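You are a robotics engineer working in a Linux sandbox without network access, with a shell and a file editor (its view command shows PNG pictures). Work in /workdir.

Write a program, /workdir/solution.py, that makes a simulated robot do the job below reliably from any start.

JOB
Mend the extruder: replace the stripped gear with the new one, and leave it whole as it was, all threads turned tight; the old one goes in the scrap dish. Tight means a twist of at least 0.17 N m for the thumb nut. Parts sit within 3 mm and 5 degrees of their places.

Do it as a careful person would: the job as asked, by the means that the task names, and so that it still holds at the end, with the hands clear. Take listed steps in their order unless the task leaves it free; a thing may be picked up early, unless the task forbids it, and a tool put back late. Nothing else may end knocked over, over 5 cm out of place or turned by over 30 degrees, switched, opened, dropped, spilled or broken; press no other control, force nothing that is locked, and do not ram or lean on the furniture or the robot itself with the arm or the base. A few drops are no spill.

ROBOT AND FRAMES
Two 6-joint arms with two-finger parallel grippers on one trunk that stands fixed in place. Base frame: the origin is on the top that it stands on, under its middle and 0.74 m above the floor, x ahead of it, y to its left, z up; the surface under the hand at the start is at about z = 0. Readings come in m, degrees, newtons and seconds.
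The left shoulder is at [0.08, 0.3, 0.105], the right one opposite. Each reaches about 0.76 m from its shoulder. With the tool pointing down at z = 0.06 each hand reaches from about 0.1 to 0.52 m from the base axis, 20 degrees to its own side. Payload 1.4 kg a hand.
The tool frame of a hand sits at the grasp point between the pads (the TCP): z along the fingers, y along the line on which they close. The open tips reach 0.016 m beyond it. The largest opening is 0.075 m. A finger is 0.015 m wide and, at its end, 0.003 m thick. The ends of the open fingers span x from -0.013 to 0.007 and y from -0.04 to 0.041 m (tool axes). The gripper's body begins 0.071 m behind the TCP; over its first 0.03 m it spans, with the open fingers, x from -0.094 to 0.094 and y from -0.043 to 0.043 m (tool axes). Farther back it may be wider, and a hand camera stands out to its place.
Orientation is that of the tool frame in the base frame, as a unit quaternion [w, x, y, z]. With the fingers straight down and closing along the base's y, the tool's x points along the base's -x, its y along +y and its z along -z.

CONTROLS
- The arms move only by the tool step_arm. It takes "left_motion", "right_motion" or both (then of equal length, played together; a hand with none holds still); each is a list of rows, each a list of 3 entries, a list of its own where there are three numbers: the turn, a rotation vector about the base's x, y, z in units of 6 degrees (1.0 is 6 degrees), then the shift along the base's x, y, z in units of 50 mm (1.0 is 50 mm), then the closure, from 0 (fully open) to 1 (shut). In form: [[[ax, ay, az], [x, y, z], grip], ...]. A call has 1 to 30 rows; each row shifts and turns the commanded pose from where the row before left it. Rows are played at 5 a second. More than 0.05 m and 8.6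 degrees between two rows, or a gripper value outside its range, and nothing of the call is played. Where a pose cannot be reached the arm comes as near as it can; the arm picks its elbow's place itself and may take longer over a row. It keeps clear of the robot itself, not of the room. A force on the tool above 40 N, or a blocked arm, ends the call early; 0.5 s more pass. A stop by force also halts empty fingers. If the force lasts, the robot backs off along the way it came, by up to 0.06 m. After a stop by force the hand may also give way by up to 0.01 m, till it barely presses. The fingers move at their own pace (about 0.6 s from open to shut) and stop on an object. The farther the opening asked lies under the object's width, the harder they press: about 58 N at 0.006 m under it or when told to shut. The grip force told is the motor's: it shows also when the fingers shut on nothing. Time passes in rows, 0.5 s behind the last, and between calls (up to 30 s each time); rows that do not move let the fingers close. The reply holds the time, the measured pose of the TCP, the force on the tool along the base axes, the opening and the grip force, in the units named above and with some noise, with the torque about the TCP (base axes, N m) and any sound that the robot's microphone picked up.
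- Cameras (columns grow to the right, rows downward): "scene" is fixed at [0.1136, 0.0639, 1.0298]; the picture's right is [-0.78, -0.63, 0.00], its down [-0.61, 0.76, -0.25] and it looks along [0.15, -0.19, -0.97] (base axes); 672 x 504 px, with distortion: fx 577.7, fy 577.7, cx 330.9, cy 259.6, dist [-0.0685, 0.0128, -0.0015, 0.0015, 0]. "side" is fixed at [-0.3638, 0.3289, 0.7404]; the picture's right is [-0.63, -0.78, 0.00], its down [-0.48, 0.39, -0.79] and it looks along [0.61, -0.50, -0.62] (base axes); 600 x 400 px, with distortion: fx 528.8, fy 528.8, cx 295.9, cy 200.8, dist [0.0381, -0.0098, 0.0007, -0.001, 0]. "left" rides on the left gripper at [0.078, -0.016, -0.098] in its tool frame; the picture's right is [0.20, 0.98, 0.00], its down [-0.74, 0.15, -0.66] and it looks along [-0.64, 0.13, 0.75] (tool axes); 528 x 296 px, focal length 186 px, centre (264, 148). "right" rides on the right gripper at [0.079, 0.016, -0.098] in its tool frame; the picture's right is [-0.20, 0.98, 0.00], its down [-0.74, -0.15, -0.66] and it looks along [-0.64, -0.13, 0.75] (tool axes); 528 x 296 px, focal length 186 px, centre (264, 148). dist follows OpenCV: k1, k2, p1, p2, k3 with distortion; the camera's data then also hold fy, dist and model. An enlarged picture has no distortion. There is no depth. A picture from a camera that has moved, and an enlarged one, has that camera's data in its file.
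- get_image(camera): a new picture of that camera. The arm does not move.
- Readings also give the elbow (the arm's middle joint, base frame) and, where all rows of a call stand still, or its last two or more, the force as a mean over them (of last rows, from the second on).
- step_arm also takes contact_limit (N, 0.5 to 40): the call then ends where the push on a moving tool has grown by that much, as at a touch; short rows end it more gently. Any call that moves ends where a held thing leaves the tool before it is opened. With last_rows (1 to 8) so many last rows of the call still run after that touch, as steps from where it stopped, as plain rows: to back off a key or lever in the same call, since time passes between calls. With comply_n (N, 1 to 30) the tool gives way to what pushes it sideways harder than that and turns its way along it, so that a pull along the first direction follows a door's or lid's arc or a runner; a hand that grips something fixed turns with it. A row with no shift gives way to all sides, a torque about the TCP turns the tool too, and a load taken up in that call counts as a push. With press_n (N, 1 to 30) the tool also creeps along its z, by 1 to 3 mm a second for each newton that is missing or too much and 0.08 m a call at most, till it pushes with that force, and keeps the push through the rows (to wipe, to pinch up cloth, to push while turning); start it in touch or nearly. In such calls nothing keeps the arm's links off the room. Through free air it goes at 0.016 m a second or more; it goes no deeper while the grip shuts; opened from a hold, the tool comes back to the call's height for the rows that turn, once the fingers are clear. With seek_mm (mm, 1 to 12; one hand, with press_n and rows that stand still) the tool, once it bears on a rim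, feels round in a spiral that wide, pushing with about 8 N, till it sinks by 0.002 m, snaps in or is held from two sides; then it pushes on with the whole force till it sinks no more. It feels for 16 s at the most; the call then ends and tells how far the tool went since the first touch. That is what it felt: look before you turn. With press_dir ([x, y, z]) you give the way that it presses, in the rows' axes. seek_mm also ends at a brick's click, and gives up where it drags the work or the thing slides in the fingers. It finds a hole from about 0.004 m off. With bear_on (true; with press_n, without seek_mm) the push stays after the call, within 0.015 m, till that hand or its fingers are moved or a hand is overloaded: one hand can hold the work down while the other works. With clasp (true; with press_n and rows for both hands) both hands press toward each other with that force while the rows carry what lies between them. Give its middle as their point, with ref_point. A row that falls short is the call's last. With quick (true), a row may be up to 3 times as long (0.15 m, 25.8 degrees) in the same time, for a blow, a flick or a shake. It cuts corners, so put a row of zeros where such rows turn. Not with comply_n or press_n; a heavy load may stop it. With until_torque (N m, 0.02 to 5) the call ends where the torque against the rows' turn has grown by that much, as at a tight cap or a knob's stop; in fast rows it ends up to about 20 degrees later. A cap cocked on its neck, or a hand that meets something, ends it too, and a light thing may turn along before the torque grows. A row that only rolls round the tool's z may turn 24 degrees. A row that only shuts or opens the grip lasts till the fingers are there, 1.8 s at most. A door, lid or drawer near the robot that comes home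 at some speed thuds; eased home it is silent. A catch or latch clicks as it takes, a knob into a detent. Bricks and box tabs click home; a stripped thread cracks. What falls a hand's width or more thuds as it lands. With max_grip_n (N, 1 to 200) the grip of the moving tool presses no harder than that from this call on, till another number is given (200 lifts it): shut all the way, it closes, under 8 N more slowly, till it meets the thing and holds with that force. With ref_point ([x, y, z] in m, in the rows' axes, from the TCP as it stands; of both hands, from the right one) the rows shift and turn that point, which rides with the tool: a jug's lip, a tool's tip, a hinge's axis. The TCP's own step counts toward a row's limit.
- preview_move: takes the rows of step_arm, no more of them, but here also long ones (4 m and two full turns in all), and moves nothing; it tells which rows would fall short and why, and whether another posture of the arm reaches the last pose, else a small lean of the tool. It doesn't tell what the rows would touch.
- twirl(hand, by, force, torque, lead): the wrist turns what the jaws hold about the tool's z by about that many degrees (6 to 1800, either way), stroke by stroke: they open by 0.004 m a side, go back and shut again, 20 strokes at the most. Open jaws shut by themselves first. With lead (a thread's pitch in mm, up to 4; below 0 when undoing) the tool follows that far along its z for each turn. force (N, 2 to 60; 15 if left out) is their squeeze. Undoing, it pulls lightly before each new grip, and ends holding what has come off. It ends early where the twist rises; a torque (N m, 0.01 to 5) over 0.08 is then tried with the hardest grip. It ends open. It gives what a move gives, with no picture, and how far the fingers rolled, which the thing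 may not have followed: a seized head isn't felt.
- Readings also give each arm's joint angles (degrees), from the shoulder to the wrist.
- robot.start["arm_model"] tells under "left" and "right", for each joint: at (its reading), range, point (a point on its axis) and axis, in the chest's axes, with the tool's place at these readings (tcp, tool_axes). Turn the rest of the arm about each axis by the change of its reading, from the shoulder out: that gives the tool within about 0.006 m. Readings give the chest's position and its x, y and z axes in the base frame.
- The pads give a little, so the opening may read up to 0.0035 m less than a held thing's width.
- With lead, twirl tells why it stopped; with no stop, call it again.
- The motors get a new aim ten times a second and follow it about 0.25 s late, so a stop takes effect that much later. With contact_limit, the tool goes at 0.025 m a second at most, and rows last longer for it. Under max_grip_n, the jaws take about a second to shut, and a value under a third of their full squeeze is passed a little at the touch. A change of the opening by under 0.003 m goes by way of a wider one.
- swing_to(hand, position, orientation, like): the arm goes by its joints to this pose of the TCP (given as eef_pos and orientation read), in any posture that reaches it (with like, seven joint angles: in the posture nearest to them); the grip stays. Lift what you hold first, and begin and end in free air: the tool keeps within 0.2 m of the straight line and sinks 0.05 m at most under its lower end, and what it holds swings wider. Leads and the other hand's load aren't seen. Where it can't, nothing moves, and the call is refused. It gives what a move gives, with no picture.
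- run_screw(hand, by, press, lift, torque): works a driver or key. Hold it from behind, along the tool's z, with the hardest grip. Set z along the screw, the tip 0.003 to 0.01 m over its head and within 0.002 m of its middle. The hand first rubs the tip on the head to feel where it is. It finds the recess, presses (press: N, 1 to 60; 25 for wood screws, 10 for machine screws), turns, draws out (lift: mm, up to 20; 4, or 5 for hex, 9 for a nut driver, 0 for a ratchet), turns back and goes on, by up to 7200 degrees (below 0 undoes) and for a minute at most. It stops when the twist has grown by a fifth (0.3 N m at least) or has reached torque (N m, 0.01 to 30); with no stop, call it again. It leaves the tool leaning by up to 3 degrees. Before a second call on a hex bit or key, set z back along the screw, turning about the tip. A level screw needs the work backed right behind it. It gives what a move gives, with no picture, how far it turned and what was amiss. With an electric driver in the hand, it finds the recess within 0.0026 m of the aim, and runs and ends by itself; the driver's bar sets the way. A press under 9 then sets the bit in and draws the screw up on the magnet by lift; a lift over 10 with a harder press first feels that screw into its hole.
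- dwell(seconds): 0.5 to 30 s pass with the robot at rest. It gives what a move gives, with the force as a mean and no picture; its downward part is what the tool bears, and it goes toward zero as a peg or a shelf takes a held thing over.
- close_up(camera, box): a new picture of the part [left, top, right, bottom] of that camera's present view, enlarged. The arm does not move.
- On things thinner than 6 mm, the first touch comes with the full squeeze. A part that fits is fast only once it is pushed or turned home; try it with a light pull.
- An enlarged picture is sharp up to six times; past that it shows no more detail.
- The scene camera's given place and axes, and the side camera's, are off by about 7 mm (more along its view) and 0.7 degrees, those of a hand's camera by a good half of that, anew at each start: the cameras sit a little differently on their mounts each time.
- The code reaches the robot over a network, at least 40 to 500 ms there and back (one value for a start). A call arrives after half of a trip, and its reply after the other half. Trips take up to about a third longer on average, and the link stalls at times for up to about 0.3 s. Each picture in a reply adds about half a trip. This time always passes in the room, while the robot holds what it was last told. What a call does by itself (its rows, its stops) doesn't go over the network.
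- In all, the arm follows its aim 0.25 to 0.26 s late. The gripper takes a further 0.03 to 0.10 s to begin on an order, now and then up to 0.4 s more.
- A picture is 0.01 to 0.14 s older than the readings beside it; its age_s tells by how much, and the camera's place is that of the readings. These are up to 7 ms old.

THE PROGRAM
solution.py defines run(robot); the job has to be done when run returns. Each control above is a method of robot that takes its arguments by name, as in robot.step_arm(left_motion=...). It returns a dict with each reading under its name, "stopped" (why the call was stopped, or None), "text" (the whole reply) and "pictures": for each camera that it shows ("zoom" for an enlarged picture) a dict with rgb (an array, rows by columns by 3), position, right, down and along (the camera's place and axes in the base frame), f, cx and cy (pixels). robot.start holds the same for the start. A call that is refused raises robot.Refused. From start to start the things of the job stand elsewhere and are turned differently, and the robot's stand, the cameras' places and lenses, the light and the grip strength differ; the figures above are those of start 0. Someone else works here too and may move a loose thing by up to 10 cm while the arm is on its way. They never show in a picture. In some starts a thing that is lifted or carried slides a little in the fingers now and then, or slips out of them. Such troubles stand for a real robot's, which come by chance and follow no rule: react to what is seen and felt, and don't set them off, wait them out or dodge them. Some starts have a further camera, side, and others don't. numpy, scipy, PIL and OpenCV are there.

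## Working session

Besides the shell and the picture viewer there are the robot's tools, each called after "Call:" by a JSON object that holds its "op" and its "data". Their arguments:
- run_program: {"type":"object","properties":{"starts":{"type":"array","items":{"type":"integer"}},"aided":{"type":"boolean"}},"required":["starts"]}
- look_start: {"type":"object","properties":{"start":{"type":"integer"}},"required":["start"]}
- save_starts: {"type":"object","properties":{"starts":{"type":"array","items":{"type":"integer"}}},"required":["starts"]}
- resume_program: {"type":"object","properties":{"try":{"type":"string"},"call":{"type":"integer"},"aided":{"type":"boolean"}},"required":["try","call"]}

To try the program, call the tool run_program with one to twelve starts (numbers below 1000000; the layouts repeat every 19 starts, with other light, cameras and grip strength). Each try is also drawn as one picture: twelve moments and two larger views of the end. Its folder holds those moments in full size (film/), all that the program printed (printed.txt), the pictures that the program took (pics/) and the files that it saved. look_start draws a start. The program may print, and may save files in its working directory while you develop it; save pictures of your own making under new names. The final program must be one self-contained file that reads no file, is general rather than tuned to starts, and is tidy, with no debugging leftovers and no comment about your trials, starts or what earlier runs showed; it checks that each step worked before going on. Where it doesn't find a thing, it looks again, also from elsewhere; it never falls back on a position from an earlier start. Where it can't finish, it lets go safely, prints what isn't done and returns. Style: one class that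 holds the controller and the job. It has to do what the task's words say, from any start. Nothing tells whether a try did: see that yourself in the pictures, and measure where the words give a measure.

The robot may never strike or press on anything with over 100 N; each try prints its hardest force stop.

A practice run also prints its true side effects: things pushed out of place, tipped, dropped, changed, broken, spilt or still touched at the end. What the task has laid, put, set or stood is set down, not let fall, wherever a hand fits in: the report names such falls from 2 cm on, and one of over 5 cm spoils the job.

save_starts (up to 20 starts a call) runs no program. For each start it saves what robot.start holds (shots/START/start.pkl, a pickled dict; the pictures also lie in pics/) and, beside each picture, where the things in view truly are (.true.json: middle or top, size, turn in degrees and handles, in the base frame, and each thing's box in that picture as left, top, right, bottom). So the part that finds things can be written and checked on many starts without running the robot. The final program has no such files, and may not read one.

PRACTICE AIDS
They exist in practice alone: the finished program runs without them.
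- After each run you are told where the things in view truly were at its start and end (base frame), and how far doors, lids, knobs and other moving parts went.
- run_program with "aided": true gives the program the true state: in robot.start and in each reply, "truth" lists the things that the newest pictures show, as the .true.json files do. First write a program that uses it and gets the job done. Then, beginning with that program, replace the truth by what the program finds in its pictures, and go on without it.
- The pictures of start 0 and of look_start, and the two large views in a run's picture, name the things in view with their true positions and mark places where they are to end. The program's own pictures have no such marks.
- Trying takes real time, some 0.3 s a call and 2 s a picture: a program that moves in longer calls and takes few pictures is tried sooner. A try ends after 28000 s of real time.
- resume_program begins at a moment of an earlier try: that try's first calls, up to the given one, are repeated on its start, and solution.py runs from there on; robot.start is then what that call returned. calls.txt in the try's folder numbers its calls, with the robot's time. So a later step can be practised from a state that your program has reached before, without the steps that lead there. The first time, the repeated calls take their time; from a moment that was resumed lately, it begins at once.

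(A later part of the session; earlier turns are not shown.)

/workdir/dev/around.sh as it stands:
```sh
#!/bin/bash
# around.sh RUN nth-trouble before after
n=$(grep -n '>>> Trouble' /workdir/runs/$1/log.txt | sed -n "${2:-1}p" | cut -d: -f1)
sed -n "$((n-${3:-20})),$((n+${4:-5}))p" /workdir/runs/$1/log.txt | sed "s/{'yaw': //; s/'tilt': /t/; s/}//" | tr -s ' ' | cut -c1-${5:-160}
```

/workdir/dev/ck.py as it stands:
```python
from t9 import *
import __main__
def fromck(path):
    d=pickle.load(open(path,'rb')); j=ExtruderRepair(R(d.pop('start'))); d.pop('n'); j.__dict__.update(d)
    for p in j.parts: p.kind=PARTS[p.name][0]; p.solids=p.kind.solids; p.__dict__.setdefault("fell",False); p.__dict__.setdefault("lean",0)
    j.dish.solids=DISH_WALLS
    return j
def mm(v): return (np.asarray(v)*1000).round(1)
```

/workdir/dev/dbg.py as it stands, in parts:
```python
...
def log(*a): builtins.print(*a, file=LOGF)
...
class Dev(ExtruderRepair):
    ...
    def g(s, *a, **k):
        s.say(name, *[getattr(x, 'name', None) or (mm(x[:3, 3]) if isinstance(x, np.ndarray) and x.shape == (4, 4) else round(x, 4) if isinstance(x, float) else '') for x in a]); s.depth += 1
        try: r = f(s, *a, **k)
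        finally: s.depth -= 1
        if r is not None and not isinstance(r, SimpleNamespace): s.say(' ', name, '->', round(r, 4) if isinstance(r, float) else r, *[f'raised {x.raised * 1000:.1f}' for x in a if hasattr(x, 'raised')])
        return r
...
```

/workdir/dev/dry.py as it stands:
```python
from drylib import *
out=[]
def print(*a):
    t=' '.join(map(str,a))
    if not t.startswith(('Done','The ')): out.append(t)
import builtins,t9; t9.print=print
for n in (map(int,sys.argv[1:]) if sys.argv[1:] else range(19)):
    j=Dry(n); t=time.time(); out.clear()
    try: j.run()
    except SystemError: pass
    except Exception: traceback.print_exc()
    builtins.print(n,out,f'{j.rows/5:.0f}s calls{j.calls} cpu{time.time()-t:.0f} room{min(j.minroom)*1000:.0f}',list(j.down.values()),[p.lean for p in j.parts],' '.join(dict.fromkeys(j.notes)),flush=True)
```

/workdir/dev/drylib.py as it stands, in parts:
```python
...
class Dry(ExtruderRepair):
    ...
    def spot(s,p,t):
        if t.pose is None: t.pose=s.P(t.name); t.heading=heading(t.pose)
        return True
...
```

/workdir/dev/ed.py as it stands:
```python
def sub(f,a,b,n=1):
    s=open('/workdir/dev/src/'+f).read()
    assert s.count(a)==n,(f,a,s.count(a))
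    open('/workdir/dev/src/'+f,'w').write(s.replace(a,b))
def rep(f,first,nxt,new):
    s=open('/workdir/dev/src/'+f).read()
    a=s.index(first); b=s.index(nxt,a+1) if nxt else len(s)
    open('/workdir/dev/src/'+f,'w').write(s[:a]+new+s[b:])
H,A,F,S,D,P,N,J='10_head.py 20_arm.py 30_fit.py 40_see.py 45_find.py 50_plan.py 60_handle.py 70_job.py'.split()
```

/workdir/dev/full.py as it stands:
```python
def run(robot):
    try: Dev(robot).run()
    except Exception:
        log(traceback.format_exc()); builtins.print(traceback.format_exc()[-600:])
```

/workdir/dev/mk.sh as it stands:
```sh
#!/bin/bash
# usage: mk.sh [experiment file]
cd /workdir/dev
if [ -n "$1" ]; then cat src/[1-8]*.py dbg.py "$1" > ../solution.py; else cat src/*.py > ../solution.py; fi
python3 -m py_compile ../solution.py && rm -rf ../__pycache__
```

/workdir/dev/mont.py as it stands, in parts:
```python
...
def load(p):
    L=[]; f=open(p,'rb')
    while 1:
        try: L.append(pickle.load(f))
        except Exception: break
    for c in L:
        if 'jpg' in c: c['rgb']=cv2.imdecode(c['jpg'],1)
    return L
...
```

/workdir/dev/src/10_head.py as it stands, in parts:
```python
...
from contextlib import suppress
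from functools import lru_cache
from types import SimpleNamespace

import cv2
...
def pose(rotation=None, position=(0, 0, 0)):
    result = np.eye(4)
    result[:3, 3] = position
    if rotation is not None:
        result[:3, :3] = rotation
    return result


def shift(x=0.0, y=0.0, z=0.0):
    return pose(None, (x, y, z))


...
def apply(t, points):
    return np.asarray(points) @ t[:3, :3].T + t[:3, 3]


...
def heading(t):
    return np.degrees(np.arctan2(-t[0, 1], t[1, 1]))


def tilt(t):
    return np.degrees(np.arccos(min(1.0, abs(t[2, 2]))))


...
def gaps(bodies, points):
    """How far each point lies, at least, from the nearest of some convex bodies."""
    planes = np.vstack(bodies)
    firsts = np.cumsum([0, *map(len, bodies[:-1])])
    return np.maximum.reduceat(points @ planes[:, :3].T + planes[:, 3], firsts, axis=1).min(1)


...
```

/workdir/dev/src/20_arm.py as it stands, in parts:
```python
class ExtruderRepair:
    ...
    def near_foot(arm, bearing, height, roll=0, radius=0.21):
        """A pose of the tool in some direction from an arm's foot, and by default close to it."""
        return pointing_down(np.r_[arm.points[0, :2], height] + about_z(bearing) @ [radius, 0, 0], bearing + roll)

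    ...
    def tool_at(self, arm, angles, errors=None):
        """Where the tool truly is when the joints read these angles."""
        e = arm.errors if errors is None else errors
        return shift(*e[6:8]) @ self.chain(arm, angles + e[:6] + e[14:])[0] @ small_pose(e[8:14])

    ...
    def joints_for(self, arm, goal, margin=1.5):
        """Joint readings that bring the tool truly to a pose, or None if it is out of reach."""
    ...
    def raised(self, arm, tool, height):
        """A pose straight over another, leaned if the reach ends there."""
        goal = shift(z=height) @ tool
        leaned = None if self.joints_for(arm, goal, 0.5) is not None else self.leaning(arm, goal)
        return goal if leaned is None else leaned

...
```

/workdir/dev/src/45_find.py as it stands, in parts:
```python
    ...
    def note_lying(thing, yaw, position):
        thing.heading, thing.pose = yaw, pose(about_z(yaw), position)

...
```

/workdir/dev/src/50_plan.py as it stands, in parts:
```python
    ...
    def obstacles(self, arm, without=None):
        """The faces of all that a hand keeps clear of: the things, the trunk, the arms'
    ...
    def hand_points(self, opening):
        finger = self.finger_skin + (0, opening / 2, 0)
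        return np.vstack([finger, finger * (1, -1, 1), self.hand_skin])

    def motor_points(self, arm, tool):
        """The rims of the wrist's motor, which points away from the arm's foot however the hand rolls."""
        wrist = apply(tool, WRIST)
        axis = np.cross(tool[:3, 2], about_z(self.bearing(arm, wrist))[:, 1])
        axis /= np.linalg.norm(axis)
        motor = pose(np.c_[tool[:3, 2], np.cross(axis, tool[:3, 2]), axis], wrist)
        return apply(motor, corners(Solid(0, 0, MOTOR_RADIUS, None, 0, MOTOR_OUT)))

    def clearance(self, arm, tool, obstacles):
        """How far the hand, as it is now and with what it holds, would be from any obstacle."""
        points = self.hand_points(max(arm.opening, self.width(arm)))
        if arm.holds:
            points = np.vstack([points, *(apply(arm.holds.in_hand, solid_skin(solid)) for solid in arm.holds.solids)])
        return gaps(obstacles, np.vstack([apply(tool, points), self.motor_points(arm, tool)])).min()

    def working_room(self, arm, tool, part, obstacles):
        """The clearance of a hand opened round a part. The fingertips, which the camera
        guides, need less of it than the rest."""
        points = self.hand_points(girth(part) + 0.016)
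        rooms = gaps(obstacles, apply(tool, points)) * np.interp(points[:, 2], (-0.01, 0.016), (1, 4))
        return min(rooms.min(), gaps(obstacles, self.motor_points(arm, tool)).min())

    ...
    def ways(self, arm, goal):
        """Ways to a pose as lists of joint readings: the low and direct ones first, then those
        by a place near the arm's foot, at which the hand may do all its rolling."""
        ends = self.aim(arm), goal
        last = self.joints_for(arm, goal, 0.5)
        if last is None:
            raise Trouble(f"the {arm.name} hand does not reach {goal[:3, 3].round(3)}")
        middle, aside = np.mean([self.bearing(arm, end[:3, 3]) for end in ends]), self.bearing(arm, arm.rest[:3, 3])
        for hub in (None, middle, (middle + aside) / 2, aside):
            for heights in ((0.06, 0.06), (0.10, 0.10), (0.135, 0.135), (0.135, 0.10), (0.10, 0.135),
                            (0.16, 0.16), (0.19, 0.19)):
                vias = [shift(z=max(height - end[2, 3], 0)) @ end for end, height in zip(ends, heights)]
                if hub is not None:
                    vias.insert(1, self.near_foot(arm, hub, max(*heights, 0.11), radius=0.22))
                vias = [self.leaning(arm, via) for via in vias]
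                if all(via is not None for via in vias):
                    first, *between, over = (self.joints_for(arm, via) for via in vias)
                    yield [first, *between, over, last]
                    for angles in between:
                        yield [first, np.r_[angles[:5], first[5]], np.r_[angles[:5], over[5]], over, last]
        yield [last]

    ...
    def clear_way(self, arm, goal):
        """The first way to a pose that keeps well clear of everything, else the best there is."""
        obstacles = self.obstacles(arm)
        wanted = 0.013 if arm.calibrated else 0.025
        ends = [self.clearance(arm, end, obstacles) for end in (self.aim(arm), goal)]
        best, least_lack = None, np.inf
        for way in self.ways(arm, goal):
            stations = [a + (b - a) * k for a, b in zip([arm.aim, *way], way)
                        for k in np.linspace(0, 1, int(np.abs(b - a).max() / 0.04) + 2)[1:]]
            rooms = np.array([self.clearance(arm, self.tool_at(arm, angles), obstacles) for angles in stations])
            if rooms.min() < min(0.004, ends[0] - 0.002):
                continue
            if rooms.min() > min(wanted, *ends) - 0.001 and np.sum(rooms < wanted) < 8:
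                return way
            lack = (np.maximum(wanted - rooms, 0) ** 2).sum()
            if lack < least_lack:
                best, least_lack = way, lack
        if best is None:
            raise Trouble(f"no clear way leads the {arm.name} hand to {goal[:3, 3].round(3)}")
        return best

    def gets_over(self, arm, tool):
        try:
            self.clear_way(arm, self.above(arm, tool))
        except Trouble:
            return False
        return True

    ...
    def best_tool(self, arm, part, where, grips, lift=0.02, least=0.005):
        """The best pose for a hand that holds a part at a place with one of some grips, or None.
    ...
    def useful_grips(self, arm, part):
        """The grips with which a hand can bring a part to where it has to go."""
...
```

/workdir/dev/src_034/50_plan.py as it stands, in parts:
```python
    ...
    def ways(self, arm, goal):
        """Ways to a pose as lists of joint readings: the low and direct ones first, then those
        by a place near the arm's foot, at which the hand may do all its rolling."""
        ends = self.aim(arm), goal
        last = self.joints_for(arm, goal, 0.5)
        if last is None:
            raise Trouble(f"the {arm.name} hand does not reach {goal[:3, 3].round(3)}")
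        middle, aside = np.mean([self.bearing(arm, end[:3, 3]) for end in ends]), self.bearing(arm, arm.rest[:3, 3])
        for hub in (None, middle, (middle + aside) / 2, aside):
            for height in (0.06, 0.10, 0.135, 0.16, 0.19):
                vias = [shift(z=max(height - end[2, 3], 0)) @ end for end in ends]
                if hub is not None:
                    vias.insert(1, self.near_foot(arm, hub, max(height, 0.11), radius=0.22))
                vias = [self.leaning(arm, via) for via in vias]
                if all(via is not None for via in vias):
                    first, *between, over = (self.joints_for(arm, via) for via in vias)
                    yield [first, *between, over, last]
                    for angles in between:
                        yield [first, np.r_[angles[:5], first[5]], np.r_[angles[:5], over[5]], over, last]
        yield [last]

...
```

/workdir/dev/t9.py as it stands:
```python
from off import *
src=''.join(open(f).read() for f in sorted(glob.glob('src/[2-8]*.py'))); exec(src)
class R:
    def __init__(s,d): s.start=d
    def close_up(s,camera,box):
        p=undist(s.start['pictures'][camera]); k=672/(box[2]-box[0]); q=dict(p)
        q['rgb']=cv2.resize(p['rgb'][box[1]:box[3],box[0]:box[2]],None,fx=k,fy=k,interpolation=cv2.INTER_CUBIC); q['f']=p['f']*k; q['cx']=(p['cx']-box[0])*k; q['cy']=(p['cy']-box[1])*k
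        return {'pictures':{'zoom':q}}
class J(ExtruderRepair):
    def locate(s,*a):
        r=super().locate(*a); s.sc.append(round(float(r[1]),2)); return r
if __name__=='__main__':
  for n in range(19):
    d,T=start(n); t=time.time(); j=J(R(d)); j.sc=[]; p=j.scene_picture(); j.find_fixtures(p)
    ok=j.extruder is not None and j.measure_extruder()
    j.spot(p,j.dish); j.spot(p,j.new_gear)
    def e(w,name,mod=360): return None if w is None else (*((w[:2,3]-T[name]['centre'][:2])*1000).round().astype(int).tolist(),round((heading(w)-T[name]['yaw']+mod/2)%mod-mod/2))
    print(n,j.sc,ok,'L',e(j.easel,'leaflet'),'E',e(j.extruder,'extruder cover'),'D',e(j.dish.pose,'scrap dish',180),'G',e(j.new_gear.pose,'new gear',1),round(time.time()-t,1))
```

```bash
kill -- -$(cat /tmp/bash_jobs.1000/b4f1b200be72/pid); cd /workdir/dev && cat > /tmp/e.py <<'EOF'
import sys; sys.path.insert(0,'/workdir/dev')
from ed import *
sub(P,'''            for heights in ((0.06, 0.06), (0.10, 0.10), (0.135, 0.135), (0.135, 0.10), (0.10, 0.135),
                            (0.16, 0.16), (0.19, 0.19)):
                vias = [shift(z=max(height - end[2, 3], 0)) @ end for end, height in zip(ends, heights)]
                if hub is not None:
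                    vias.insert(1, self.near_foot(arm, hub, max(*heights, 0.11), radius=0.22))
''','''            for height in (0.06, 0.10, 0.135, 0.16, 0.19):
                vias = [shift(z=max(height - end[2, 3], 0)) @ end for end in ends]
                if hub is not None:
                    vias.insert(1, self.near_foot(arm, hub, max(height, 0.11), radius=0.22))
''')
sub(P,'''            rooms = np.array([self.clearance(arm, self.tool_at(arm, angles), obstacles) for angles in stations])
            if rooms.min() < min(0.004, ends[0] - 0.002):
                continue
''','''            rooms = (self.clearance(arm, self.tool_at(arm, angles), obstacles) for angles in stations)
            rooms = np.array(list(takewhile(lambda room: room > min(0.004, ends[0] - 0.002), rooms)))
            if len(rooms) < len(stations):
                continue
''')
sub(H,'from functools import lru_cache\n','from functools import lru_cache\nfrom itertools import takewhile\n')
EOF
python3 /tmp/e.py; cat > t27.py <<'EOF'
from ck import *
from mont import load
L=load('/workdir/runs/034_start531/log.pkl')
j=fromck('/workdir/runs/034_start531/ck_109.pkl')
class K(ExtruderRepair):
    def locate(s,*a):
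        r=super().locate(*a); s.sc=(round(float(r[1]),2),None if r[0] is None else mm(r[0][:2,3])); return r
j.__class__=K
for i in (26,27,106,107,108,110,111,112,113,146,147,148,149,179,180):
    j.nuts[0].pose=None; print(i,j.spot(L[i],j.nuts[0]),j.sc)
EOF
(OMP_NUM_THREADS=1 python3 dry.py 15 | cut -c1-250 & OMP_NUM_THREADS=1 python3 t27.py; wait)
```

```text
26 False (0.0, None)
27 False (0.35, array([224.5, 110. ]))
106 True (0.68, array([225.1, 474.5]))
107 True (0.68, array([225.4, 474.4]))
108 False (0.47, array([ 187.8, -207.9]))
110 False (0.26, array([545.8, 527.1]))
111 False (0.47, array([ 185.4, -214.4]))
112 True (0.85, array([226.2, 467.8]))
113 True (0.95, array([222.2, 479.7]))
146 False (0.38, array([538. , 471.4]))
147 False (0.47, array([ 185.1, -214.7]))
148 True (0.92, array([287.3, 295. ]))
149 True (1.0, array([281.2, 300.8]))
179 True (0.67, array([255.1, 320.2]))
180 True (0.96, array([284.1, 297.4]))
15 [] 737s calls349 cpu97 room5 ['sw170', 'sw170'] [0, 0, 4, 0, 0, 0] l:feed@[24, 18] l:first@[22, 42] l:second@[42, 42] l:cover@[30, 34] TIGHT5/8[13, -10, 7] l:stripped@[13, -10] TIGHT8/12[14, 12, 5]
```

```bash
cd /workdir/dev && ./mk.sh full.py && df -h /workdir | tail -1
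```

```text
/dev/vda        252G   12G   70G  14% /
```

Call:
{"op": "run_program", "data": {"starts": [531,516,515,509,540,541,542,543,544,545,546,547], "aided": true}}

```text
start 531: the program ran to its end; ended at 1125 s after 672 calls; force stops 0; side effects: none; picture: runs/035_start531/film.png
truly, at the start (base frame, m): new gear middle [0.238, -0.049, 0.01], turned 103.0 degrees; extruder cover middle [0.185, 0.08, 0.087], turned -90.0 degrees; thumb nut middle [0.185, 0.136, 0.099], turned -90.0 degrees; thumb nut middle [0.185, 0.024, 0.099], turned -90.0 degrees; feed knob middle [0.185, 0.089, 0.103], turned -90.0 degrees; stripped gear middle [0.185, 0.065, 0.069], turned -90.0 degrees; scrap top [0.195, -0.22, 0.004], turned -90.0 degrees; scrap dish middle [0.195, -0.22, 0.013], turned -90.0 degrees; filament spool middle [0.565, -0.46, 0.033], turned 144.0 degrees; leaflet middle [0.46, 0.037, 0.133], turned -81.0 degrees; stock carton middle [0.565, 0.6, 0.055], turned -95.0 degrees
truly, at the end (base frame, m): extruder cover middle [0.186, 0.081, 0.087], turned -90.0 degrees; thumb nut middle [0.185, 0.136, 0.099], turned -78.0 degrees; thumb nut middle [0.185, 0.024, 0.099], turned -71.0 degrees; feed knob middle [0.185, 0.089, 0.103], turned -90.0 degrees; stripped gear middle [0.198, -0.216, 0.014], turned -1.0 degrees; scrap top [0.195, -0.22, 0.004], turned -90.0 degrees; scrap dish middle [0.195, -0.22, 0.013], turned -90.0 degrees; filament spool middle [0.565, -0.46, 0.033], turned 144.0 degrees; leaflet middle [0.46, 0.037, 0.133], turned -81.0 degrees; stock carton middle [0.565, 0.6, 0.055], turned -95.0 degrees
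Trouble: the new gear is not where it was.

start 516: the program ran to its end; ended at 1080 s after 622 calls; force stops 0; side effects: none; picture: runs/035_start516/film.png
truly, at the start (base frame, m): new gear middle [0.199, -0.111, 0.01], turned 117.0 degrees; extruder cover middle [0.235, 0.03, 0.087], turned -90.0 degrees; thumb nut middle [0.235, 0.086, 0.099], turned -90.0 degrees; thumb nut middle [0.235, -0.026, 0.099], turned -90.0 degrees; feed knob middle [0.235, 0.039, 0.103], turned -90.0 degrees; stripped gear middle [0.235, 0.015, 0.069], turned -90.0 degrees; scrap top [0.245, -0.27, 0.004], turned -90.0 degrees; leaflet middle [0.427, 0.148, 0.133], turned -90.0 degrees; scrap dish middle [0.245, -0.27, 0.013], turned -90.0 degrees; filament spool middle [0.615, -0.51, 0.033], turned 144.0 degrees; stock carton middle [0.615, 0.55, 0.055], turned -95.0 degrees
truly, at the end (base frame, m): new gear middle [0.235, 0.015, 0.069], turned 128.0 degrees; extruder cover middle [0.235, 0.029, 0.087], turned -90.0 degrees; thumb nut middle [0.235, 0.086, 0.099], turned -61.0 degrees; thumb nut middle [0.235, -0.026, 0.099], turned -55.0 degrees; feed knob middle [0.235, 0.039, 0.103], turned -91.0 degrees; stripped gear middle [0.245, -0.27, 0.014], turned -91.0 degrees; scrap top [0.245, -0.27, 0.004], turned -90.0 degrees; scrap dish middle [0.245, -0.27, 0.013], turned -90.0 degrees; leaflet middle [0.427, 0.148, 0.133], turned -90.0 degrees; filament spool middle [0.615, -0.51, 0.033], turned 144.0 degrees; stock carton middle [0.615, 0.55, 0.055], turned -95.0 degrees
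Trouble: the feed knob slipped out of the fingers.
Trouble: the left hand was stopped in row 1 (left hand): the held thing left the tool; the commanded pose is now the measured one.
Trouble: the new gear is not where it was.

start 515: the program ran to its end; ended at 1093 s after 639 calls; force stops 0; side effects: none; picture: runs/035_start515/film.png
truly, at the start (base frame, m): new gear middle [0.117, -0.02, 0.01], turned 33.0 degrees; extruder cover middle [0.235, 0.13, 0.087], turned -90.0 degrees; thumb nut middle [0.235, 0.186, 0.099], turned -90.0 degrees; thumb nut middle [0.235, 0.074, 0.099], turned -90.0 degrees; feed knob middle [0.235, 0.139, 0.103], turned -90.0 degrees; scrap top [0.245, -0.17, 0.004], turned -90.0 degrees; leaflet middle [0.423, 0.226, 0.133], turned -105.0 degrees; scrap dish middle [0.245, -0.17, 0.013], turned -90.0 degrees; filament spool middle [0.615, -0.41, 0.033], turned 144.0 degrees
truly, at the end (base frame, m): extruder cover middle [0.236, 0.13, 0.087], turned -90.0 degrees; thumb nut middle [0.235, 0.186, 0.099], turned -60.0 degrees; thumb nut middle [0.235, 0.074, 0.099], turned -77.0 degrees; feed knob middle [0.235, 0.139, 0.103], turned -90.0 degrees; stripped gear middle [0.247, -0.174, 0.014], turned -100.0 degrees; scrap top [0.245, -0.17, 0.004], turned -90.0 degrees; leaflet middle [0.423, 0.226, 0.133], turned -105.0 degrees; scrap dish middle [0.245, -0.17, 0.013], turned -90.0 degrees; filament spool middle [0.615, -0.41, 0.033], turned 144.0 degrees
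Trouble: the cover is not where it was.

start 509: the program ran to its end; ended at 1111 s after 598 calls; force stops 0; side effects: none; picture: runs/035_start509/film.png
truly, at the start (base frame, m): new gear middle [0.145, 0.122, 0.01], turned 130.0 degrees; extruder cover middle [0.235, 0.03, 0.087], turned -90.0 degrees; thumb nut middle [0.235, 0.086, 0.099], turned -90.0 degrees; thumb nut middle [0.235, -0.026, 0.099], turned -90.0 degrees; feed knob middle [0.235, 0.039, 0.103], turned -90.0 degrees; stripped gear middle [0.235, 0.015, 0.069], turned -90.0 degrees; scrap top [0.131, -0.1, 0.004], turned -87.0 degrees; leaflet middle [0.463, 0.063, 0.133], turned -76.0 degrees; filament spool middle [0.615, -0.51, 0.033], turned 144.0 degrees; scrap dish middle [0.131, -0.1, 0.013], turned -87.0 degrees; stock carton middle [0.615, 0.55, 0.055], turned -95.0 degrees
truly, at the end (base frame, m): new gear middle [0.235, 0.015, 0.069], turned 133.0 degrees; extruder cover middle [0.236, 0.031, 0.087], turned -90.0 degrees; thumb nut middle [0.235, 0.086, 0.099], turned -79.0 degrees; thumb nut middle [0.235, -0.026, 0.099], turned -68.0 degrees; feed knob middle [0.235, 0.039, 0.103], turned -91.0 degrees; stripped gear middle [0.136, -0.096, 0.014], turned -168.0 degrees; scrap top [0.131, -0.1, 0.004], turned -87.0 degrees; scrap dish middle [0.131, -0.1, 0.013], turned -87.0 degrees; leaflet middle [0.463, 0.063, 0.133], turned -76.0 degrees; stock carton middle [0.615, 0.55, 0.055], turned -95.0 degrees; filament spool middle [0.615, -0.51, 0.033], turned 144.0 degrees

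start 540: the program ran to its end; ended at 1177 s after 609 calls; force stops 0; side effects: none; picture: runs/035_start540/film.png
truly, at the start (base frame, m): new gear middle [0.271, -0.034, 0.01], turned 140.0 degrees; extruder cover middle [0.235, 0.13, 0.087], turned -90.0 degrees; thumb nut middle [0.235, 0.186, 0.099], turned -90.0 degrees; thumb nut middle [0.235, 0.074, 0.099], turned -90.0 degrees; feed knob middle [0.235, 0.139, 0.103], turned -90.0 degrees; stripped gear middle [0.235, 0.115, 0.069], turned -90.0 degrees; scrap top [0.245, -0.17, 0.004], turned -90.0 degrees; scrap dish middle [0.245, -0.17, 0.013], turned -90.0 degrees; filament spool middle [0.615, -0.41, 0.033], turned 144.0 degrees; leaflet middle [0.424, -0.002, 0.133], turned -90.0 degrees; stock carton middle [0.615, 0.65, 0.055], turned -95.0 degrees
truly, at the end (base frame, m): new gear middle [0.235, 0.115, 0.069], turned 152.0 degrees; extruder cover middle [0.236, 0.131, 0.087], turned -90.0 degrees; thumb nut middle [0.235, 0.186, 0.099], turned -80.0 degrees; thumb nut middle [0.235, 0.074, 0.099], turned -74.0 degrees; feed knob middle [0.235, 0.139, 0.103], turned -90.0 degrees; stripped gear middle [0.249, -0.15, 0.014], turned -80.0 degrees; scrap top [0.245, -0.17, 0.004], turned -90.0 degrees; scrap dish middle [0.245, -0.17, 0.013], turned -90.0 degrees; filament spool middle [0.615, -0.41, 0.033], turned 144.0 degrees; leaflet middle [0.424, -0.002, 0.133], turned -90.0 degrees

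start 541: the program ran to its end; ended at 1484 s after 733 calls; force stops 0; side effects: none; picture: runs/035_start541/film.png
truly, at the start (base frame, m): new gear middle [0.187, -0.084, 0.01], turned 141.0 degrees; extruder cover middle [0.235, 0.08, 0.087], turned -90.0 degrees; thumb nut middle [0.235, 0.136, 0.099], turned -90.0 degrees; thumb nut middle [0.235, 0.024, 0.099], turned -90.0 degrees; feed knob middle [0.235, 0.089, 0.103], turned -90.0 degrees; stripped gear middle [0.235, 0.065, 0.069], turned -90.0 degrees; scrap top [0.245, -0.22, 0.004], turned -90.0 degrees; scrap dish middle [0.245, -0.22, 0.013], turned -90.0 degrees; leaflet middle [0.489, -0.051, 0.133], turned -84.0 degrees; filament spool middle [0.615, -0.46, 0.033], turned 144.0 degrees; stock carton middle [0.615, 0.6, 0.055], turned -95.0 degrees
truly, at the end (base frame, m): new gear middle [0.235, 0.065, 0.069], turned 121.0 degrees; extruder cover middle [0.235, 0.079, 0.087], turned -90.0 degrees; thumb nut middle [0.235, 0.136, 0.099], turned -78.0 degrees; thumb nut middle [0.235, 0.024, 0.099], turned -73.0 degrees; feed knob middle [0.235, 0.089, 0.103], turned -91.0 degrees; stripped gear middle [0.251, -0.22, 0.014], turned 100.0 degrees; scrap top [0.245, -0.22, 0.004], turned -90.0 degrees; scrap dish middle [0.245, -0.22, 0.013], turned -90.0 degrees; leaflet middle [0.489, -0.051, 0.133], turned -84.0 degrees; filament spool middle [0.615, -0.46, 0.033], turned 144.0 degrees; stock carton middle [0.615, 0.6, 0.055], turned -95.0 degrees

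start 542: the program ran to its end; ended at 1220 s after 638 calls; force stops 0; side effects: none; picture: runs/035_start542/film.png
truly, at the start (base frame, m): new gear middle [0.328, -0.034, 0.01], turned 149.0 degrees; extruder cover middle [0.235, 0.03, 0.087], turned -90.0 degrees; thumb nut middle [0.235, 0.086, 0.099], turned -90.0 degrees; thumb nut middle [0.235, -0.026, 0.099], turned -90.0 degrees; feed knob middle [0.235, 0.039, 0.103], turned -90.0 degrees; scrap top [0.245, -0.27, 0.004], turned -90.0 degrees; scrap dish middle [0.245, -0.27, 0.013], turned -90.0 degrees; leaflet middle [0.561, -0.045, 0.133], turned -83.0 degrees; filament spool middle [0.615, -0.51, 0.033], turned 144.0 degrees; stock carton middle [0.615, 0.55, 0.055], turned -95.0 degrees
truly, at the end (base frame, m): new gear middle [0.235, 0.015, 0.069], turned 98.0 degrees; extruder cover middle [0.236, 0.029, 0.087], turned -90.0 degrees; thumb nut middle [0.235, 0.086, 0.099], turned -68.0 degrees; thumb nut middle [0.235, -0.026, 0.099], turned -95.0 degrees; feed knob middle [0.235, 0.039, 0.103], turned -90.0 degrees; stripped gear middle [0.252, -0.268, 0.014], turned -150.0 degrees; scrap top [0.245, -0.27, 0.004], turned -90.0 degrees; scrap dish middle [0.245, -0.27, 0.013], turned -90.0 degrees; filament spool middle [0.615, -0.51, 0.033], turned 144.0 degrees; stock carton middle [0.615, 0.55, 0.055], turned -95.0 degrees; leaflet middle [0.561, -0.045, 0.133], turned -83.0 degrees
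Trouble: the cover is not where it was.

start 543: the program ran to its end; ended at 1360 s after 646 calls; force stops 0; side effects: none; picture: runs/035_start543/film.png
truly, at the start (base frame, m): new gear middle [0.205, -0.206, 0.01], turned -119.0 degrees; extruder cover middle [0.235, 0.03, 0.087], turned -90.0 degrees; thumb nut middle [0.235, 0.086, 0.099], turned -90.0 degrees; thumb nut middle [0.235, -0.026, 0.099], turned -90.0 degrees; feed knob middle [0.235, 0.039, 0.103], turned -90.0 degrees; scrap top [0.313, -0.094, 0.004], turned 70.0 degrees; scrap dish middle [0.313, -0.094, 0.013], turned 70.0 degrees; leaflet middle [0.528, 0.02, 0.133], turned -84.0 degrees; filament spool middle [0.615, -0.51, 0.033], turned 144.0 degrees; stock carton middle [0.615, 0.55, 0.055], turned -95.0 degrees
truly, at the end (base frame, m): new gear middle [0.235, 0.015, 0.069], turned -137.0 degrees; extruder cover middle [0.235, 0.029, 0.087], turned -91.0 degrees; thumb nut middle [0.235, 0.086, 0.099], turned -75.0 degrees; thumb nut middle [0.235, -0.026, 0.099], turned -68.0 degrees; feed knob middle [0.235, 0.039, 0.103], turned -91.0 degrees; stripped gear middle [0.312, -0.094, 0.014], turned 31.0 degrees; scrap top [0.313, -0.094, 0.004], turned 70.0 degrees; scrap dish middle [0.313, -0.094, 0.013], turned 70.0 degrees; filament spool middle [0.615, -0.51, 0.033], turned 144.0 degrees; stock carton middle [0.615, 0.55, 0.055], turned -95.0 degrees; leaflet middle [0.528, 0.02, 0.133], turned -84.0 degrees

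start 544: the program ran to its end; ended at 1056 s after 596 calls; force stops 0; side effects: none; picture: runs/035_start544/film.png
truly, at the start (base frame, m): new gear middle [0.251, -0.07, 0.01], turned 38.0 degrees; extruder cover middle [0.235, 0.13, 0.087], turned -90.0 degrees; thumb nut middle [0.235, 0.186, 0.099], turned -90.0 degrees; thumb nut middle [0.235, 0.074, 0.099], turned -90.0 degrees; feed knob middle [0.235, 0.139, 0.103], turned -90.0 degrees; stripped gear middle [0.235, 0.115, 0.069], turned -90.0 degrees; scrap top [0.139, -0.069, 0.004], turned 66.0 degrees; leaflet middle [0.528, 0.133, 0.133], turned -107.0 degrees; filament spool middle [0.615, -0.41, 0.033], turned 144.0 degrees; scrap dish middle [0.139, -0.069, 0.013], turned 66.0 degrees; stock carton middle [0.615, 0.65, 0.055], turned -95.0 degrees
truly, at the end (base frame, m): new gear middle [0.235, 0.115, 0.069], turned 9.0 degrees; extruder cover middle [0.235, 0.13, 0.087], turned -90.0 degrees; thumb nut middle [0.235, 0.186, 0.099], turned -78.0 degrees; thumb nut middle [0.235, 0.074, 0.099], turned -83.0 degrees; feed knob middle [0.235, 0.139, 0.103], turned -89.0 degrees; stripped gear middle [0.139, -0.072, 0.014], turned -114.0 degrees; scrap top [0.139, -0.069, 0.004], turned 66.0 degrees; leaflet middle [0.528, 0.133, 0.133], turned -107.0 degrees; scrap dish middle [0.139, -0.069, 0.013], turned 66.0 degrees; filament spool middle [0.615, -0.41, 0.033], turned 144.0 degrees

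start 545: the program ran to its end; ended at 1136 s after 616 calls; force stops 0; side effects: none; picture: runs/035_start545/film.png
truly, at the start (base frame, m): new gear middle [0.351, 0.094, 0.01], turned -64.0 degrees; extruder cover middle [0.235, 0.03, 0.087], turned -90.0 degrees; thumb nut middle [0.235, 0.086, 0.099], turned -90.0 degrees; thumb nut middle [0.235, -0.026, 0.099], turned -90.0 degrees; feed knob middle [0.235, 0.039, 0.103], turned -90.0 degrees; stripped gear middle [0.235, 0.015, 0.069], turned -90.0 degrees; scrap top [0.164, -0.103, 0.004], turned -123.0 degrees; leaflet middle [0.549, -0.098, 0.133], turned -103.0 degrees; filament spool middle [0.615, -0.51, 0.033], turned 144.0 degrees; scrap dish middle [0.164, -0.103, 0.013], turned -123.0 degrees; stock carton middle [0.615, 0.55, 0.055], turned -95.0 degrees
truly, at the end (base frame, m): new gear middle [0.235, 0.015, 0.069], turned -113.0 degrees; extruder cover middle [0.236, 0.031, 0.087], turned -90.0 degrees; thumb nut middle [0.235, 0.086, 0.099], turned -90.0 degrees; thumb nut middle [0.235, -0.026, 0.099], turned -109.0 degrees; feed knob middle [0.235, 0.039, 0.103], turned -90.0 degrees; stripped gear middle [0.17, -0.099, 0.014], turned -33.0 degrees; scrap top [0.164, -0.103, 0.004], turned -123.0 degrees; scrap dish middle [0.164, -0.103, 0.013], turned -123.0 degrees; leaflet middle [0.549, -0.098, 0.133], turned -103.0 degrees; stock carton middle [0.615, 0.55, 0.055], turned -95.0 degrees; filament spool middle [0.615, -0.51, 0.033], turned 144.0 degrees

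start 546: the program ran to its end; ended at 1022 s after 586 calls; force stops 0; side effects: none; picture: runs/035_start546/film.png
truly, at the start (base frame, m): new gear middle [0.242, -0.016, 0.01], turned 174.0 degrees; extruder cover middle [0.235, 0.13, 0.087], turned -90.0 degrees; thumb nut middle [0.235, 0.186, 0.099], turned -90.0 degrees; thumb nut middle [0.235, 0.074, 0.099], turned -90.0 degrees; feed knob middle [0.235, 0.139, 0.103], turned -90.0 degrees; stripped gear middle [0.235, 0.115, 0.069], turned -90.0 degrees; scrap top [0.245, -0.17, 0.004], turned -90.0 degrees; leaflet middle [0.463, 0.202, 0.133], turned -97.0 degrees; scrap dish middle [0.245, -0.17, 0.013], turned -90.0 degrees; filament spool middle [0.615, -0.41, 0.033], turned 144.0 degrees
truly, at the end (base frame, m): new gear middle [0.235, 0.115, 0.069], turned 122.0 degrees; extruder cover middle [0.234, 0.13, 0.087], turned -90.0 degrees; thumb nut middle [0.235, 0.186, 0.099], turned -64.0 degrees; thumb nut middle [0.235, 0.074, 0.099], turned -66.0 degrees; feed knob middle [0.235, 0.139, 0.103], turned -89.0 degrees; stripped gear middle [0.245, -0.147, 0.014], turned 31.0 degrees; scrap top [0.245, -0.17, 0.004], turned -90.0 degrees; scrap dish middle [0.245, -0.17, 0.013], turned -90.0 degrees; leaflet middle [0.463, 0.202, 0.133], turned -97.0 degrees; filament spool middle [0.615, -0.41, 0.033], turned 144.0 degrees

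start 547: the program ran to its end; ended at 1062 s after 616 calls; force stops 0; side effects: none; picture: runs/035_start547/film.png
truly, at the start (base frame, m): new gear middle [0.145, 0.122, 0.01], turned 130.0 degrees; extruder cover middle [0.235, 0.03, 0.087], turned -90.0 degrees; thumb nut middle [0.235, 0.086, 0.099], turned -90.0 degrees; thumb nut middle [0.235, -0.026, 0.099], turned -90.0 degrees; feed knob middle [0.235, 0.039, 0.103], turned -90.0 degrees; stripped gear middle [0.235, 0.015, 0.069], turned -90.0 degrees; scrap top [0.131, -0.1, 0.004], turned -87.0 degrees; leaflet middle [0.463, 0.063, 0.133], turned -75.0 degrees; filament spool middle [0.615, -0.51, 0.033], turned 144.0 degrees; scrap dish middle [0.131, -0.1, 0.013], turned -87.0 degrees; stock carton middle [0.615, 0.55, 0.055], turned -95.0 degrees
truly, at the end (base frame, m): new gear middle [0.235, 0.015, 0.069], turned 165.0 degrees; extruder cover middle [0.235, 0.031, 0.087], turned -90.0 degrees; thumb nut middle [0.235, 0.086, 0.099], turned -69.0 degrees; thumb nut middle [0.235, -0.026, 0.099], turned -62.0 degrees; feed knob middle [0.235, 0.039, 0.103], turned -90.0 degrees; stripped gear middle [0.137, -0.1, 0.014], turned -36.0 degrees; scrap top [0.131, -0.1, 0.004], turned -87.0 degrees; scrap dish middle [0.131, -0.1, 0.013], turned -87.0 degrees; leaflet middle [0.463, 0.063, 0.133], turned -75.0 degrees; stock carton middle [0.615, 0.55, 0.055], turned -95.0 degrees; filament spool middle [0.615, -0.51, 0.033], turned 144.0 degrees
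```

```bash
cd /workdir/dev; for r in ../runs/035*; do echo -n "$(basename $r) tips "; grep -h "tips\[" $r/log.txt | sed 's/.*\] \(left\|right\) /\1/; s/True//; s/False.*/X/' | tr -d '\n'; grep -h " held \[" $r/log.txt | sed 's/.*held/ held/; s/axis.*//' | head -1 | tr -d '\n'; echo -n " gear"; grep "TRUE new gear" $r/log.txt | tail -1 | sed 's/.*gear//; s/{.*//' | tr -d '\n'; grep -o "at 0\.[0-9]* N m" $r/log.txt | tr '\n' ' '; echo; done | tr -s ' '; grep -l "leant" ../runs/035*/log.txt; ./around.sh 035_start516 2 22 14 170 | grep -v "fit\["
```

```text
035_start509 tips left [-1.5 2.4 3.7]left [-1.4 2.3 3.6] held [ 0. 0.1 17.9] gear [235. 15. 69.] at 0.41 N m at 0.41 N m 
035_start515 tips leftXleftXleftXleft [ 3.3 -0.7 1.5]left [ 3.4 -0.7 1.3] held [-0. 0. 17.2] gear [235. 115. 69.] at 0.41 N m at 0.42 N m 
035_start516 tips left [-3. 1.3 1.3]left [-3. 1.3 1.3]right [5.1 0. 1.5]right [5.1 0. 1.5] held [ 0.3 -0.1 19. ] gear [235. 15. 69.] at 0.42 N m at 0.42 N m 
035_start531 tips left [ 4.8 -3.1 2.7]left [ 4.9 -3.1 2.6]right [ 1.6 -1.9 -1.8]right [ 1.7 -1.9 -1.9] held [-0. 0. 17.5] gear [185. 65. 69.] at 0.41 N m at 0.41 N m 
035_start540 tips left [ 3.8 -1.9 -10.6]left [ 3.8 -1.9 -10.6] held [-0.9 0. 18.1] gear [235. 115. 69.] at 0.43 N m at 0.46 N m 
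035_start541 tips left [ 2.8 4.1 -0.5]left [ 2.8 4.1 -0.5]right [ 0.9 -2. 1.2]right [ 0.9 -2. 1.2] held [ 0. 0.1 18.6] gear [235. 65. 69.] at 0.44 N m at 0.42 N m 
035_start542 tips left [-2. 1.4 8.3]left [-2. 1.4 8.3]right [-1.1 -0.6 1.7]right [-1. -0.6 1.6] held [ 0.1 -0. 19.2] gear [235. 15. 69.] at 0.41 N m at 0.45 N m 
035_start543 tips left [ 0.5 1.1 -5. ]left [ 0.5 1.1 -4.9]right [-0.1 -0.2 -2. ]right [-0.1 -0.2 -2.1] held [-0.4 -0.1 17.4] gear [235. 15. 69.] at 0.31 N m at 0.42 N m 
035_start544 tips left [ 2.3 -0. -2.7]left [ 2.3 0. -2.8] held [-0.7 0. 17.9] gear [235. 115. 69.] at 0.46 N m at 0.45 N m 
035_start545 tips left [-0. -0.9 7.5]left [-0. -0.9 7.6] held [-1.3 -0.1 18.2] gear [235. 15. 69.] at 0.45 N m at 0.47 N m 
035_start546 tips left [-2.5 -3.3 1.4]left [-2.5 -3.3 1.5] held [-0.4 -0. 19. ] gear [235. 115. 69.] at 0.42 N m at 0.42 N m 
035_start547 tips left [-2.4 3.6 -3.6]left [-2.3 3.6 -3.6] held [-0.4 0.1 17.5] gear [235. 15. 69.] at 0.49 N m at 0.43 N m 
 TRUE feed knob [235. 39. 108.] -90.0, t0
#25 38s . l1 [237.7 42.7 118.7] y-51 t0.5 F [-0.23, 0.54, -1.17] Tz -0.03 w 0.0235 58 
 TRUE feed knob [235. 39. 111.] -90.0, t0
#26 39s . l1 [237.6 42.4 121.2] y-51 t0.5 F [-0.76, 0.67, -1.2] Tz 0.0 w 0.0235 58 
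 TRUE feed knob [235. 39. 115.] -90.0, t0
#27 40s . l1 [237.9 42.6 125.3] y-51 t0.4 F [-0.87, 0.81, -1.24] Tz -0.02 w 0.0235 58 
 TRUE feed knob [236. 38. 118.] -90.0, t0
#28 41s . l1 [238.6 41.6 128.1] y-51 t0.1 F [-0.3, 0.86, -0.75] Tz -0.02 w 0.0235 57 
 TRUE feed knob [236. 37. 122.] -90.0, t0
#29 42s . l1 [238.5 41.3 132.1] y-51 t0.1 F [-0.93, 1.49, -1.4] Tz -0.05 w 0.0235 58 
#29 42s draw_off -> True raised 0.0
#30 42s held [ 0.3 -0.1 19. ] axis [-0.4 0.3] at [238.4 40.8 113.3]
#30 42s park left left
#30 42s look_round
#31 42s set_down left [260.1 200. 19. ]
#31 42s go_round left [260.1 200. 39. ]
 TRUE feed knob [248. 196. 9.] -42.0, t0
#32 48s . l13 [259.5 201.3 40.4] y-0 t0.5 F [-0.14, -0.02, 0.75] Tz -0.01 w 0.0 33 
>>> Trouble: the feed knob slipped out of the fingers.
#32 48s back_off feed knob
#33 48s . l10 [259.6 201.7 39.1] y0 t0.5 F [0.2, -0.6, -1.2] Tz -0.02 w 0.0 33 stopped in row 1 (left hand): the held thing left the tool; the commanded pose is now the m
>>> Trouble: the left hand was stopped in row 1 (left hand): the held thing left the tool; the commanded pose is now the measured one.
#33 48s back_off feed knob
#34 49s . l1 [259.6 201.5 39.3] y-0 t0.5 F [0.11, 0.4, -0.95] Tz -0.02 w 0.0 33 
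#35 50s . l0 [259.7 201.5 39.4] y-0 t0.5 F [0.04, 0.27, -0.96] Tz -0.01 w 0.0 33 
#36 52s . l2 [259.7 200.8 49. ] y-0 t0.5 F [0.14, 0.29, -0.97] Tz -0.01 w 0.0 34 
#36 52s take_off feed knob
#36 52s find feed knob
#37 52s locate[12] 0.98 (array([249. , 199.6]), 3)
>>> Done: take off the feed knob.
CKPT 37
#37 52s take_off first thumb nut
#37 52s unscrew left first thumb nut
#37 52s swing left first thumb nut
#37 52s swing -> (-139.8565925234997, 30.143407476500307) raised 0.0
#37 52s reach_round left first thumb nut [237.7 89.4 113. ]
```

```bash
cd /workdir/dev && grep -E "^#[0-9]+ [0-9]+s +(take_off|scrap|put_on|fetch|park|pick_up|stand_up|find |calibrate|set_down|lead_on|line_up|find_pin|draw_off |tighten |screw_down|unscrew)|>>>" ../runs/035_start541/log.txt | grep -v -- "->" | tr -s ' ' | cut -c1-90 | head -110
```

```text
#4 6s calibrate left
>>> Done: find the things.
#15 27s take_off feed knob
#21 38s draw_off left feed knob
#29 47s park left left
#30 47s set_down left [279.9 379.8 18.6]
>>> Done: take off the feed knob.
#43 69s take_off first thumb nut
#43 69s unscrew left first thumb nut
#82 183s draw_off left first thumb nut
#90 199s draw_off left first thumb nut
#100 218s draw_off left first thumb nut
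#105 223s park left left
#106 223s set_down left [240.4 460.6 19.9]
>>> Done: take off the first thumb nut.
#118 245s take_off second thumb nut
#118 245s unscrew left second thumb nut
#155 355s draw_off left second thumb nut
#163 371s draw_off left second thumb nut
#172 387s draw_off left second thumb nut
#177 393s park left left
#178 393s set_down left [360.9 360.3 20.2]
>>> Done: take off the second thumb nut.
#192 420s take_off cover
#200 436s draw_off left cover
#211 450s park left left
#212 450s set_down left [299.9 260. 17.9]
>>> Done: take off the cover.
#224 472s scrap stripped gear
#230 485s draw_off left stripped gear
#243 501s park left right
#244 501s set_down left [140. -0.7 27.8]
#256 524s fetch stripped gear 
#257 524s calibrate right
#269 572s pick_up left stripped gear [138.5 1.5 27.5]
#280 627s park left right
#281 627s set_down left [139.9 -0.3 26. ]
#294 646s pick_up left stripped gear [139.6 0.9 27.3]
#305 692s park left right
#306 692s set_down left [139.9 -0.5 26.3]
#318 710s pick_up left stripped gear [138.9 -0.3 27.2]
#328 755s park left right
#329 755s set_down left [140. 0.3 26.4]
#342 774s pick_up left stripped gear [139.6 0. 27.2]
#351 817s park left right
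#352 817s set_down left [139.9 -0.2 27.3]
#364 835s pick_up right stripped gear [140.1 -0.7 27.1]
#377 871s set_down right [ 251.8 -207.8 30.6]
>>> Done: put the stripped gear in the scrap dish.
#389 887s put_on new gear
#389 887s fetch new gear 
#390 887s pick_up left new gear [191.6 -70.7 27. ]
#400 907s lead_on left new gear [238.2 79. 86.4]
#406 918s line_up left new gear [238.1 79.4 84. ]
#420 935s find_pin left new gear 
>>> Done: put on the new gear.
#445 966s put_on cover
#445 966s fetch cover 
#446 966s pick_up left cover [285.2 260.8 17.2]
#459 989s lead_on left cover [237.9 107. 99.7]
#464 999s line_up left cover [238. 94.4 111. ]
#475 1013s find_pin left cover 
>>> Done: put on the cover.
#500 1044s put_on first thumb nut
#500 1044s fetch first thumb nut 
#501 1044s pick_up left first thumb nut [240.9 461.3 20.8]
#514 1067s lead_on left first thumb nut [237.5 150.4 113. ]
#518 1076s line_up left first thumb nut [237.5 150.4 107. ]
#534 1094s find_pin left first thumb nut 
#547 1110s screw_down left first thumb nut
#584 1218s tighten left first thumb nut 49.8347 -120.1653
>>> The first thumb nut is tight, at 0.44 N m on the wrist.
>>> Done: put on the first thumb nut.
#597 1234s put_on second thumb nut
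#597 1234s fetch second thumb nut 
#598 1234s pick_up left second thumb nut [361.6 360.8 20.3]
#611 1258s lead_on left second thumb nut [238.5 38.4 113. ]
#616 1269s line_up left second thumb nut [238.5 38.4 107. ]
#625 1275s find_pin left second thumb nut 
#636 1291s screw_down left second thumb nut
#673 1399s tighten left second thumb nut 34.279 -135.721
>>> The second thumb nut is tight, at 0.42 N m on the wrist.
>>> Done: put on the second thumb nut.
#687 1416s put_on feed knob
#687 1416s fetch feed knob 
#688 1416s pick_up left feed knob [281.5 381.2 17.6]
#698 1435s lead_on left feed knob [238. 103.1 110.4]
#702 1444s line_up left feed knob [237.9 103.4 111. ]
#709 1450s find_pin left feed knob 
>>> Done: put on the feed knob.
#732 1483s scrap stripped gear
>>> Done: draw the hands clear.
```

```bash
cd /workdir/dev && cat > t28.py <<'EOF'
from ck import *
j=fromck('/workdir/runs/035_start541/ck_389.pkl')
L,Rr=j.arms; g=j.old_gear
for a in j.arms: a.angles=a.aim=j.joints_for(a,j.raised(a,a.rest,0)); a.opening=0.075
print('new gear',mm(j.new_gear.pose[:3,3]),'extruder',mm(j.extruder[:3,3]),'dish',mm(j.dish.pose[:3,3]),'feet',mm(L.errors[6:8]),mm(Rr.errors[6:8]))
for xy in ((0.1385,0.0015),(0.1396,0.0009),(0.1389,-0.0003),(0.1396,0),(0.1401,-0.0007)):
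    j.note_lying(g,0,(*xy,0))
    obs=j.obstacles(Rr,g)
    for grip in j.useful_grips(Rr,g):
        tool=j.best_tool(Rr,g,g.pose,[grip],least=0.002)
        if tool is None: print(xy,round(tilt(grip)),None); continue
        t=time.time()
        hp=apply(tool,j.hand_points(0.032)); k=np.argmin([gaps([o],hp).min() for o in obs])-len(obs)
        print(xy,round(tilt(grip)),'yaw',round(heading(tool)),'room',round(j.working_room(Rr,tool,g,obs),4),k,'motor',round(gaps(obs,j.motor_points(Rr,tool)).min(),4),j.gets_over(Rr,tool),round(time.time()-t,1))
EOF
OMP_NUM_THREADS=1 python3 t28.py; grep -n "#269 \|#268 \|#26[4-7] " ../runs/035_start541/log.txt | cut -c1-150
```

```text
new gear [191.6 -70.7   0. ] extruder [238.   94.4   0. ] dish [ 251.6 -207.8    0. ] feet [ 0.5 15.1] [5.8 7.8]
(0.1385, 0.0015) 0 yaw 90 room 0.0154 -27 motor 0.0614 True 0.7
(0.1385, 0.0015) 12 yaw 100 room 0.0188 -7 motor 0.0507 False 12.6
(0.1385, 0.0015) 24 yaw 90 room 0.0198 -7 motor 0.0583 False 10.2
(0.1385, 0.0015) 15 yaw 100 room 0.0133 -7 motor 0.056 False 10.8
(0.1396, 0.0009) 0 yaw 80 room 0.015 -27 motor 0.0625 True 0.5
(0.1396, 0.0009) 12 yaw 100 room 0.0188 -7 motor 0.0516 False 11.2
(0.1396, 0.0009) 24 yaw 90 room 0.0199 -7 motor 0.0595 True 0.6
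(0.1396, 0.0009) 15 yaw 100 room 0.014 -7 motor 0.0569 False 11.2
(0.1389, -0.0003) 0 yaw 80 room 0.015 -27 motor 0.0625 False 10.1
(0.1389, -0.0003) 12 yaw 100 room 0.0188 -7 motor 0.0506 False 12.6
(0.1389, -0.0003) 24 yaw 90 room 0.0199 -7 motor 0.0591 False 10.8
(0.1389, -0.0003) 15 yaw 100 room 0.0132 -7 motor 0.0579 False 12.0
(0.1396, 0) 0 yaw 80 room 0.015 -27 motor 0.0625 True 1.0
(0.1396, 0) 12 yaw 100 room 0.0188 -7 motor 0.0514 False 12.0
(0.1396, 0) 24 yaw 90 room 0.0199 -7 motor 0.0597 True 0.6
(0.1396, 0) 15 yaw 100 room 0.0139 -7 motor 0.0578 False 11.2
(0.1401, -0.0007) 0 yaw 80 room 0.015 -27 motor 0.0625 True 0.7
(0.1401, -0.0007) 12 yaw 90 room 0.0188 -7 motor 0.0528 True 0.5
(0.1401, -0.0007) 24 yaw 90 room 0.0199 -7 motor 0.0604 True 0.4
(0.1401, -0.0007) 15 yaw 100 room 0.0142 -7 motor 0.0586 False 12.1
504:#264 561s      fit[56] n14 sh0.81 e557 [6.8 2.6 4.6] [1.4 0.3 4.3] 1.6s
505:#264 561s    go_round right [238.   94.4 165. ]
506:#265 566s       . r9 [238.5  98.9 162.9] y109 t12.6 F [1.22, 3.35, 0.98] Tz 0.0 w 0.0751 0  
507:#266 566s      fit[57] n14 sh0.87 e491 [-1.3  2.3  0.9] [ 0.6 -0.   0.2] 0.4s
508:#266 566s    go_round right [238.   94.4 165. ]
509:#267 572s       . r15 [239.7  91.2 165.4] y23 t11.5 F [0.88, 1.57, 0.91] Tz 0.06 w 0.0751 0  
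510:#268 572s      fit[58] n14 sh0.77 e754 [ 0.7 -1.2 -0.3] [-0.3  0.4 -0.1] 1.3s
511:#268 572s   look_round
512:#269 572s   pick_up left stripped gear [138.5   1.5  27.5]
513:#269 572s    reach_round left stripped gear [138.5   1.5  27.5]
514:#269 572s     go_round right [ 262.9 -354.3  160. ]
```

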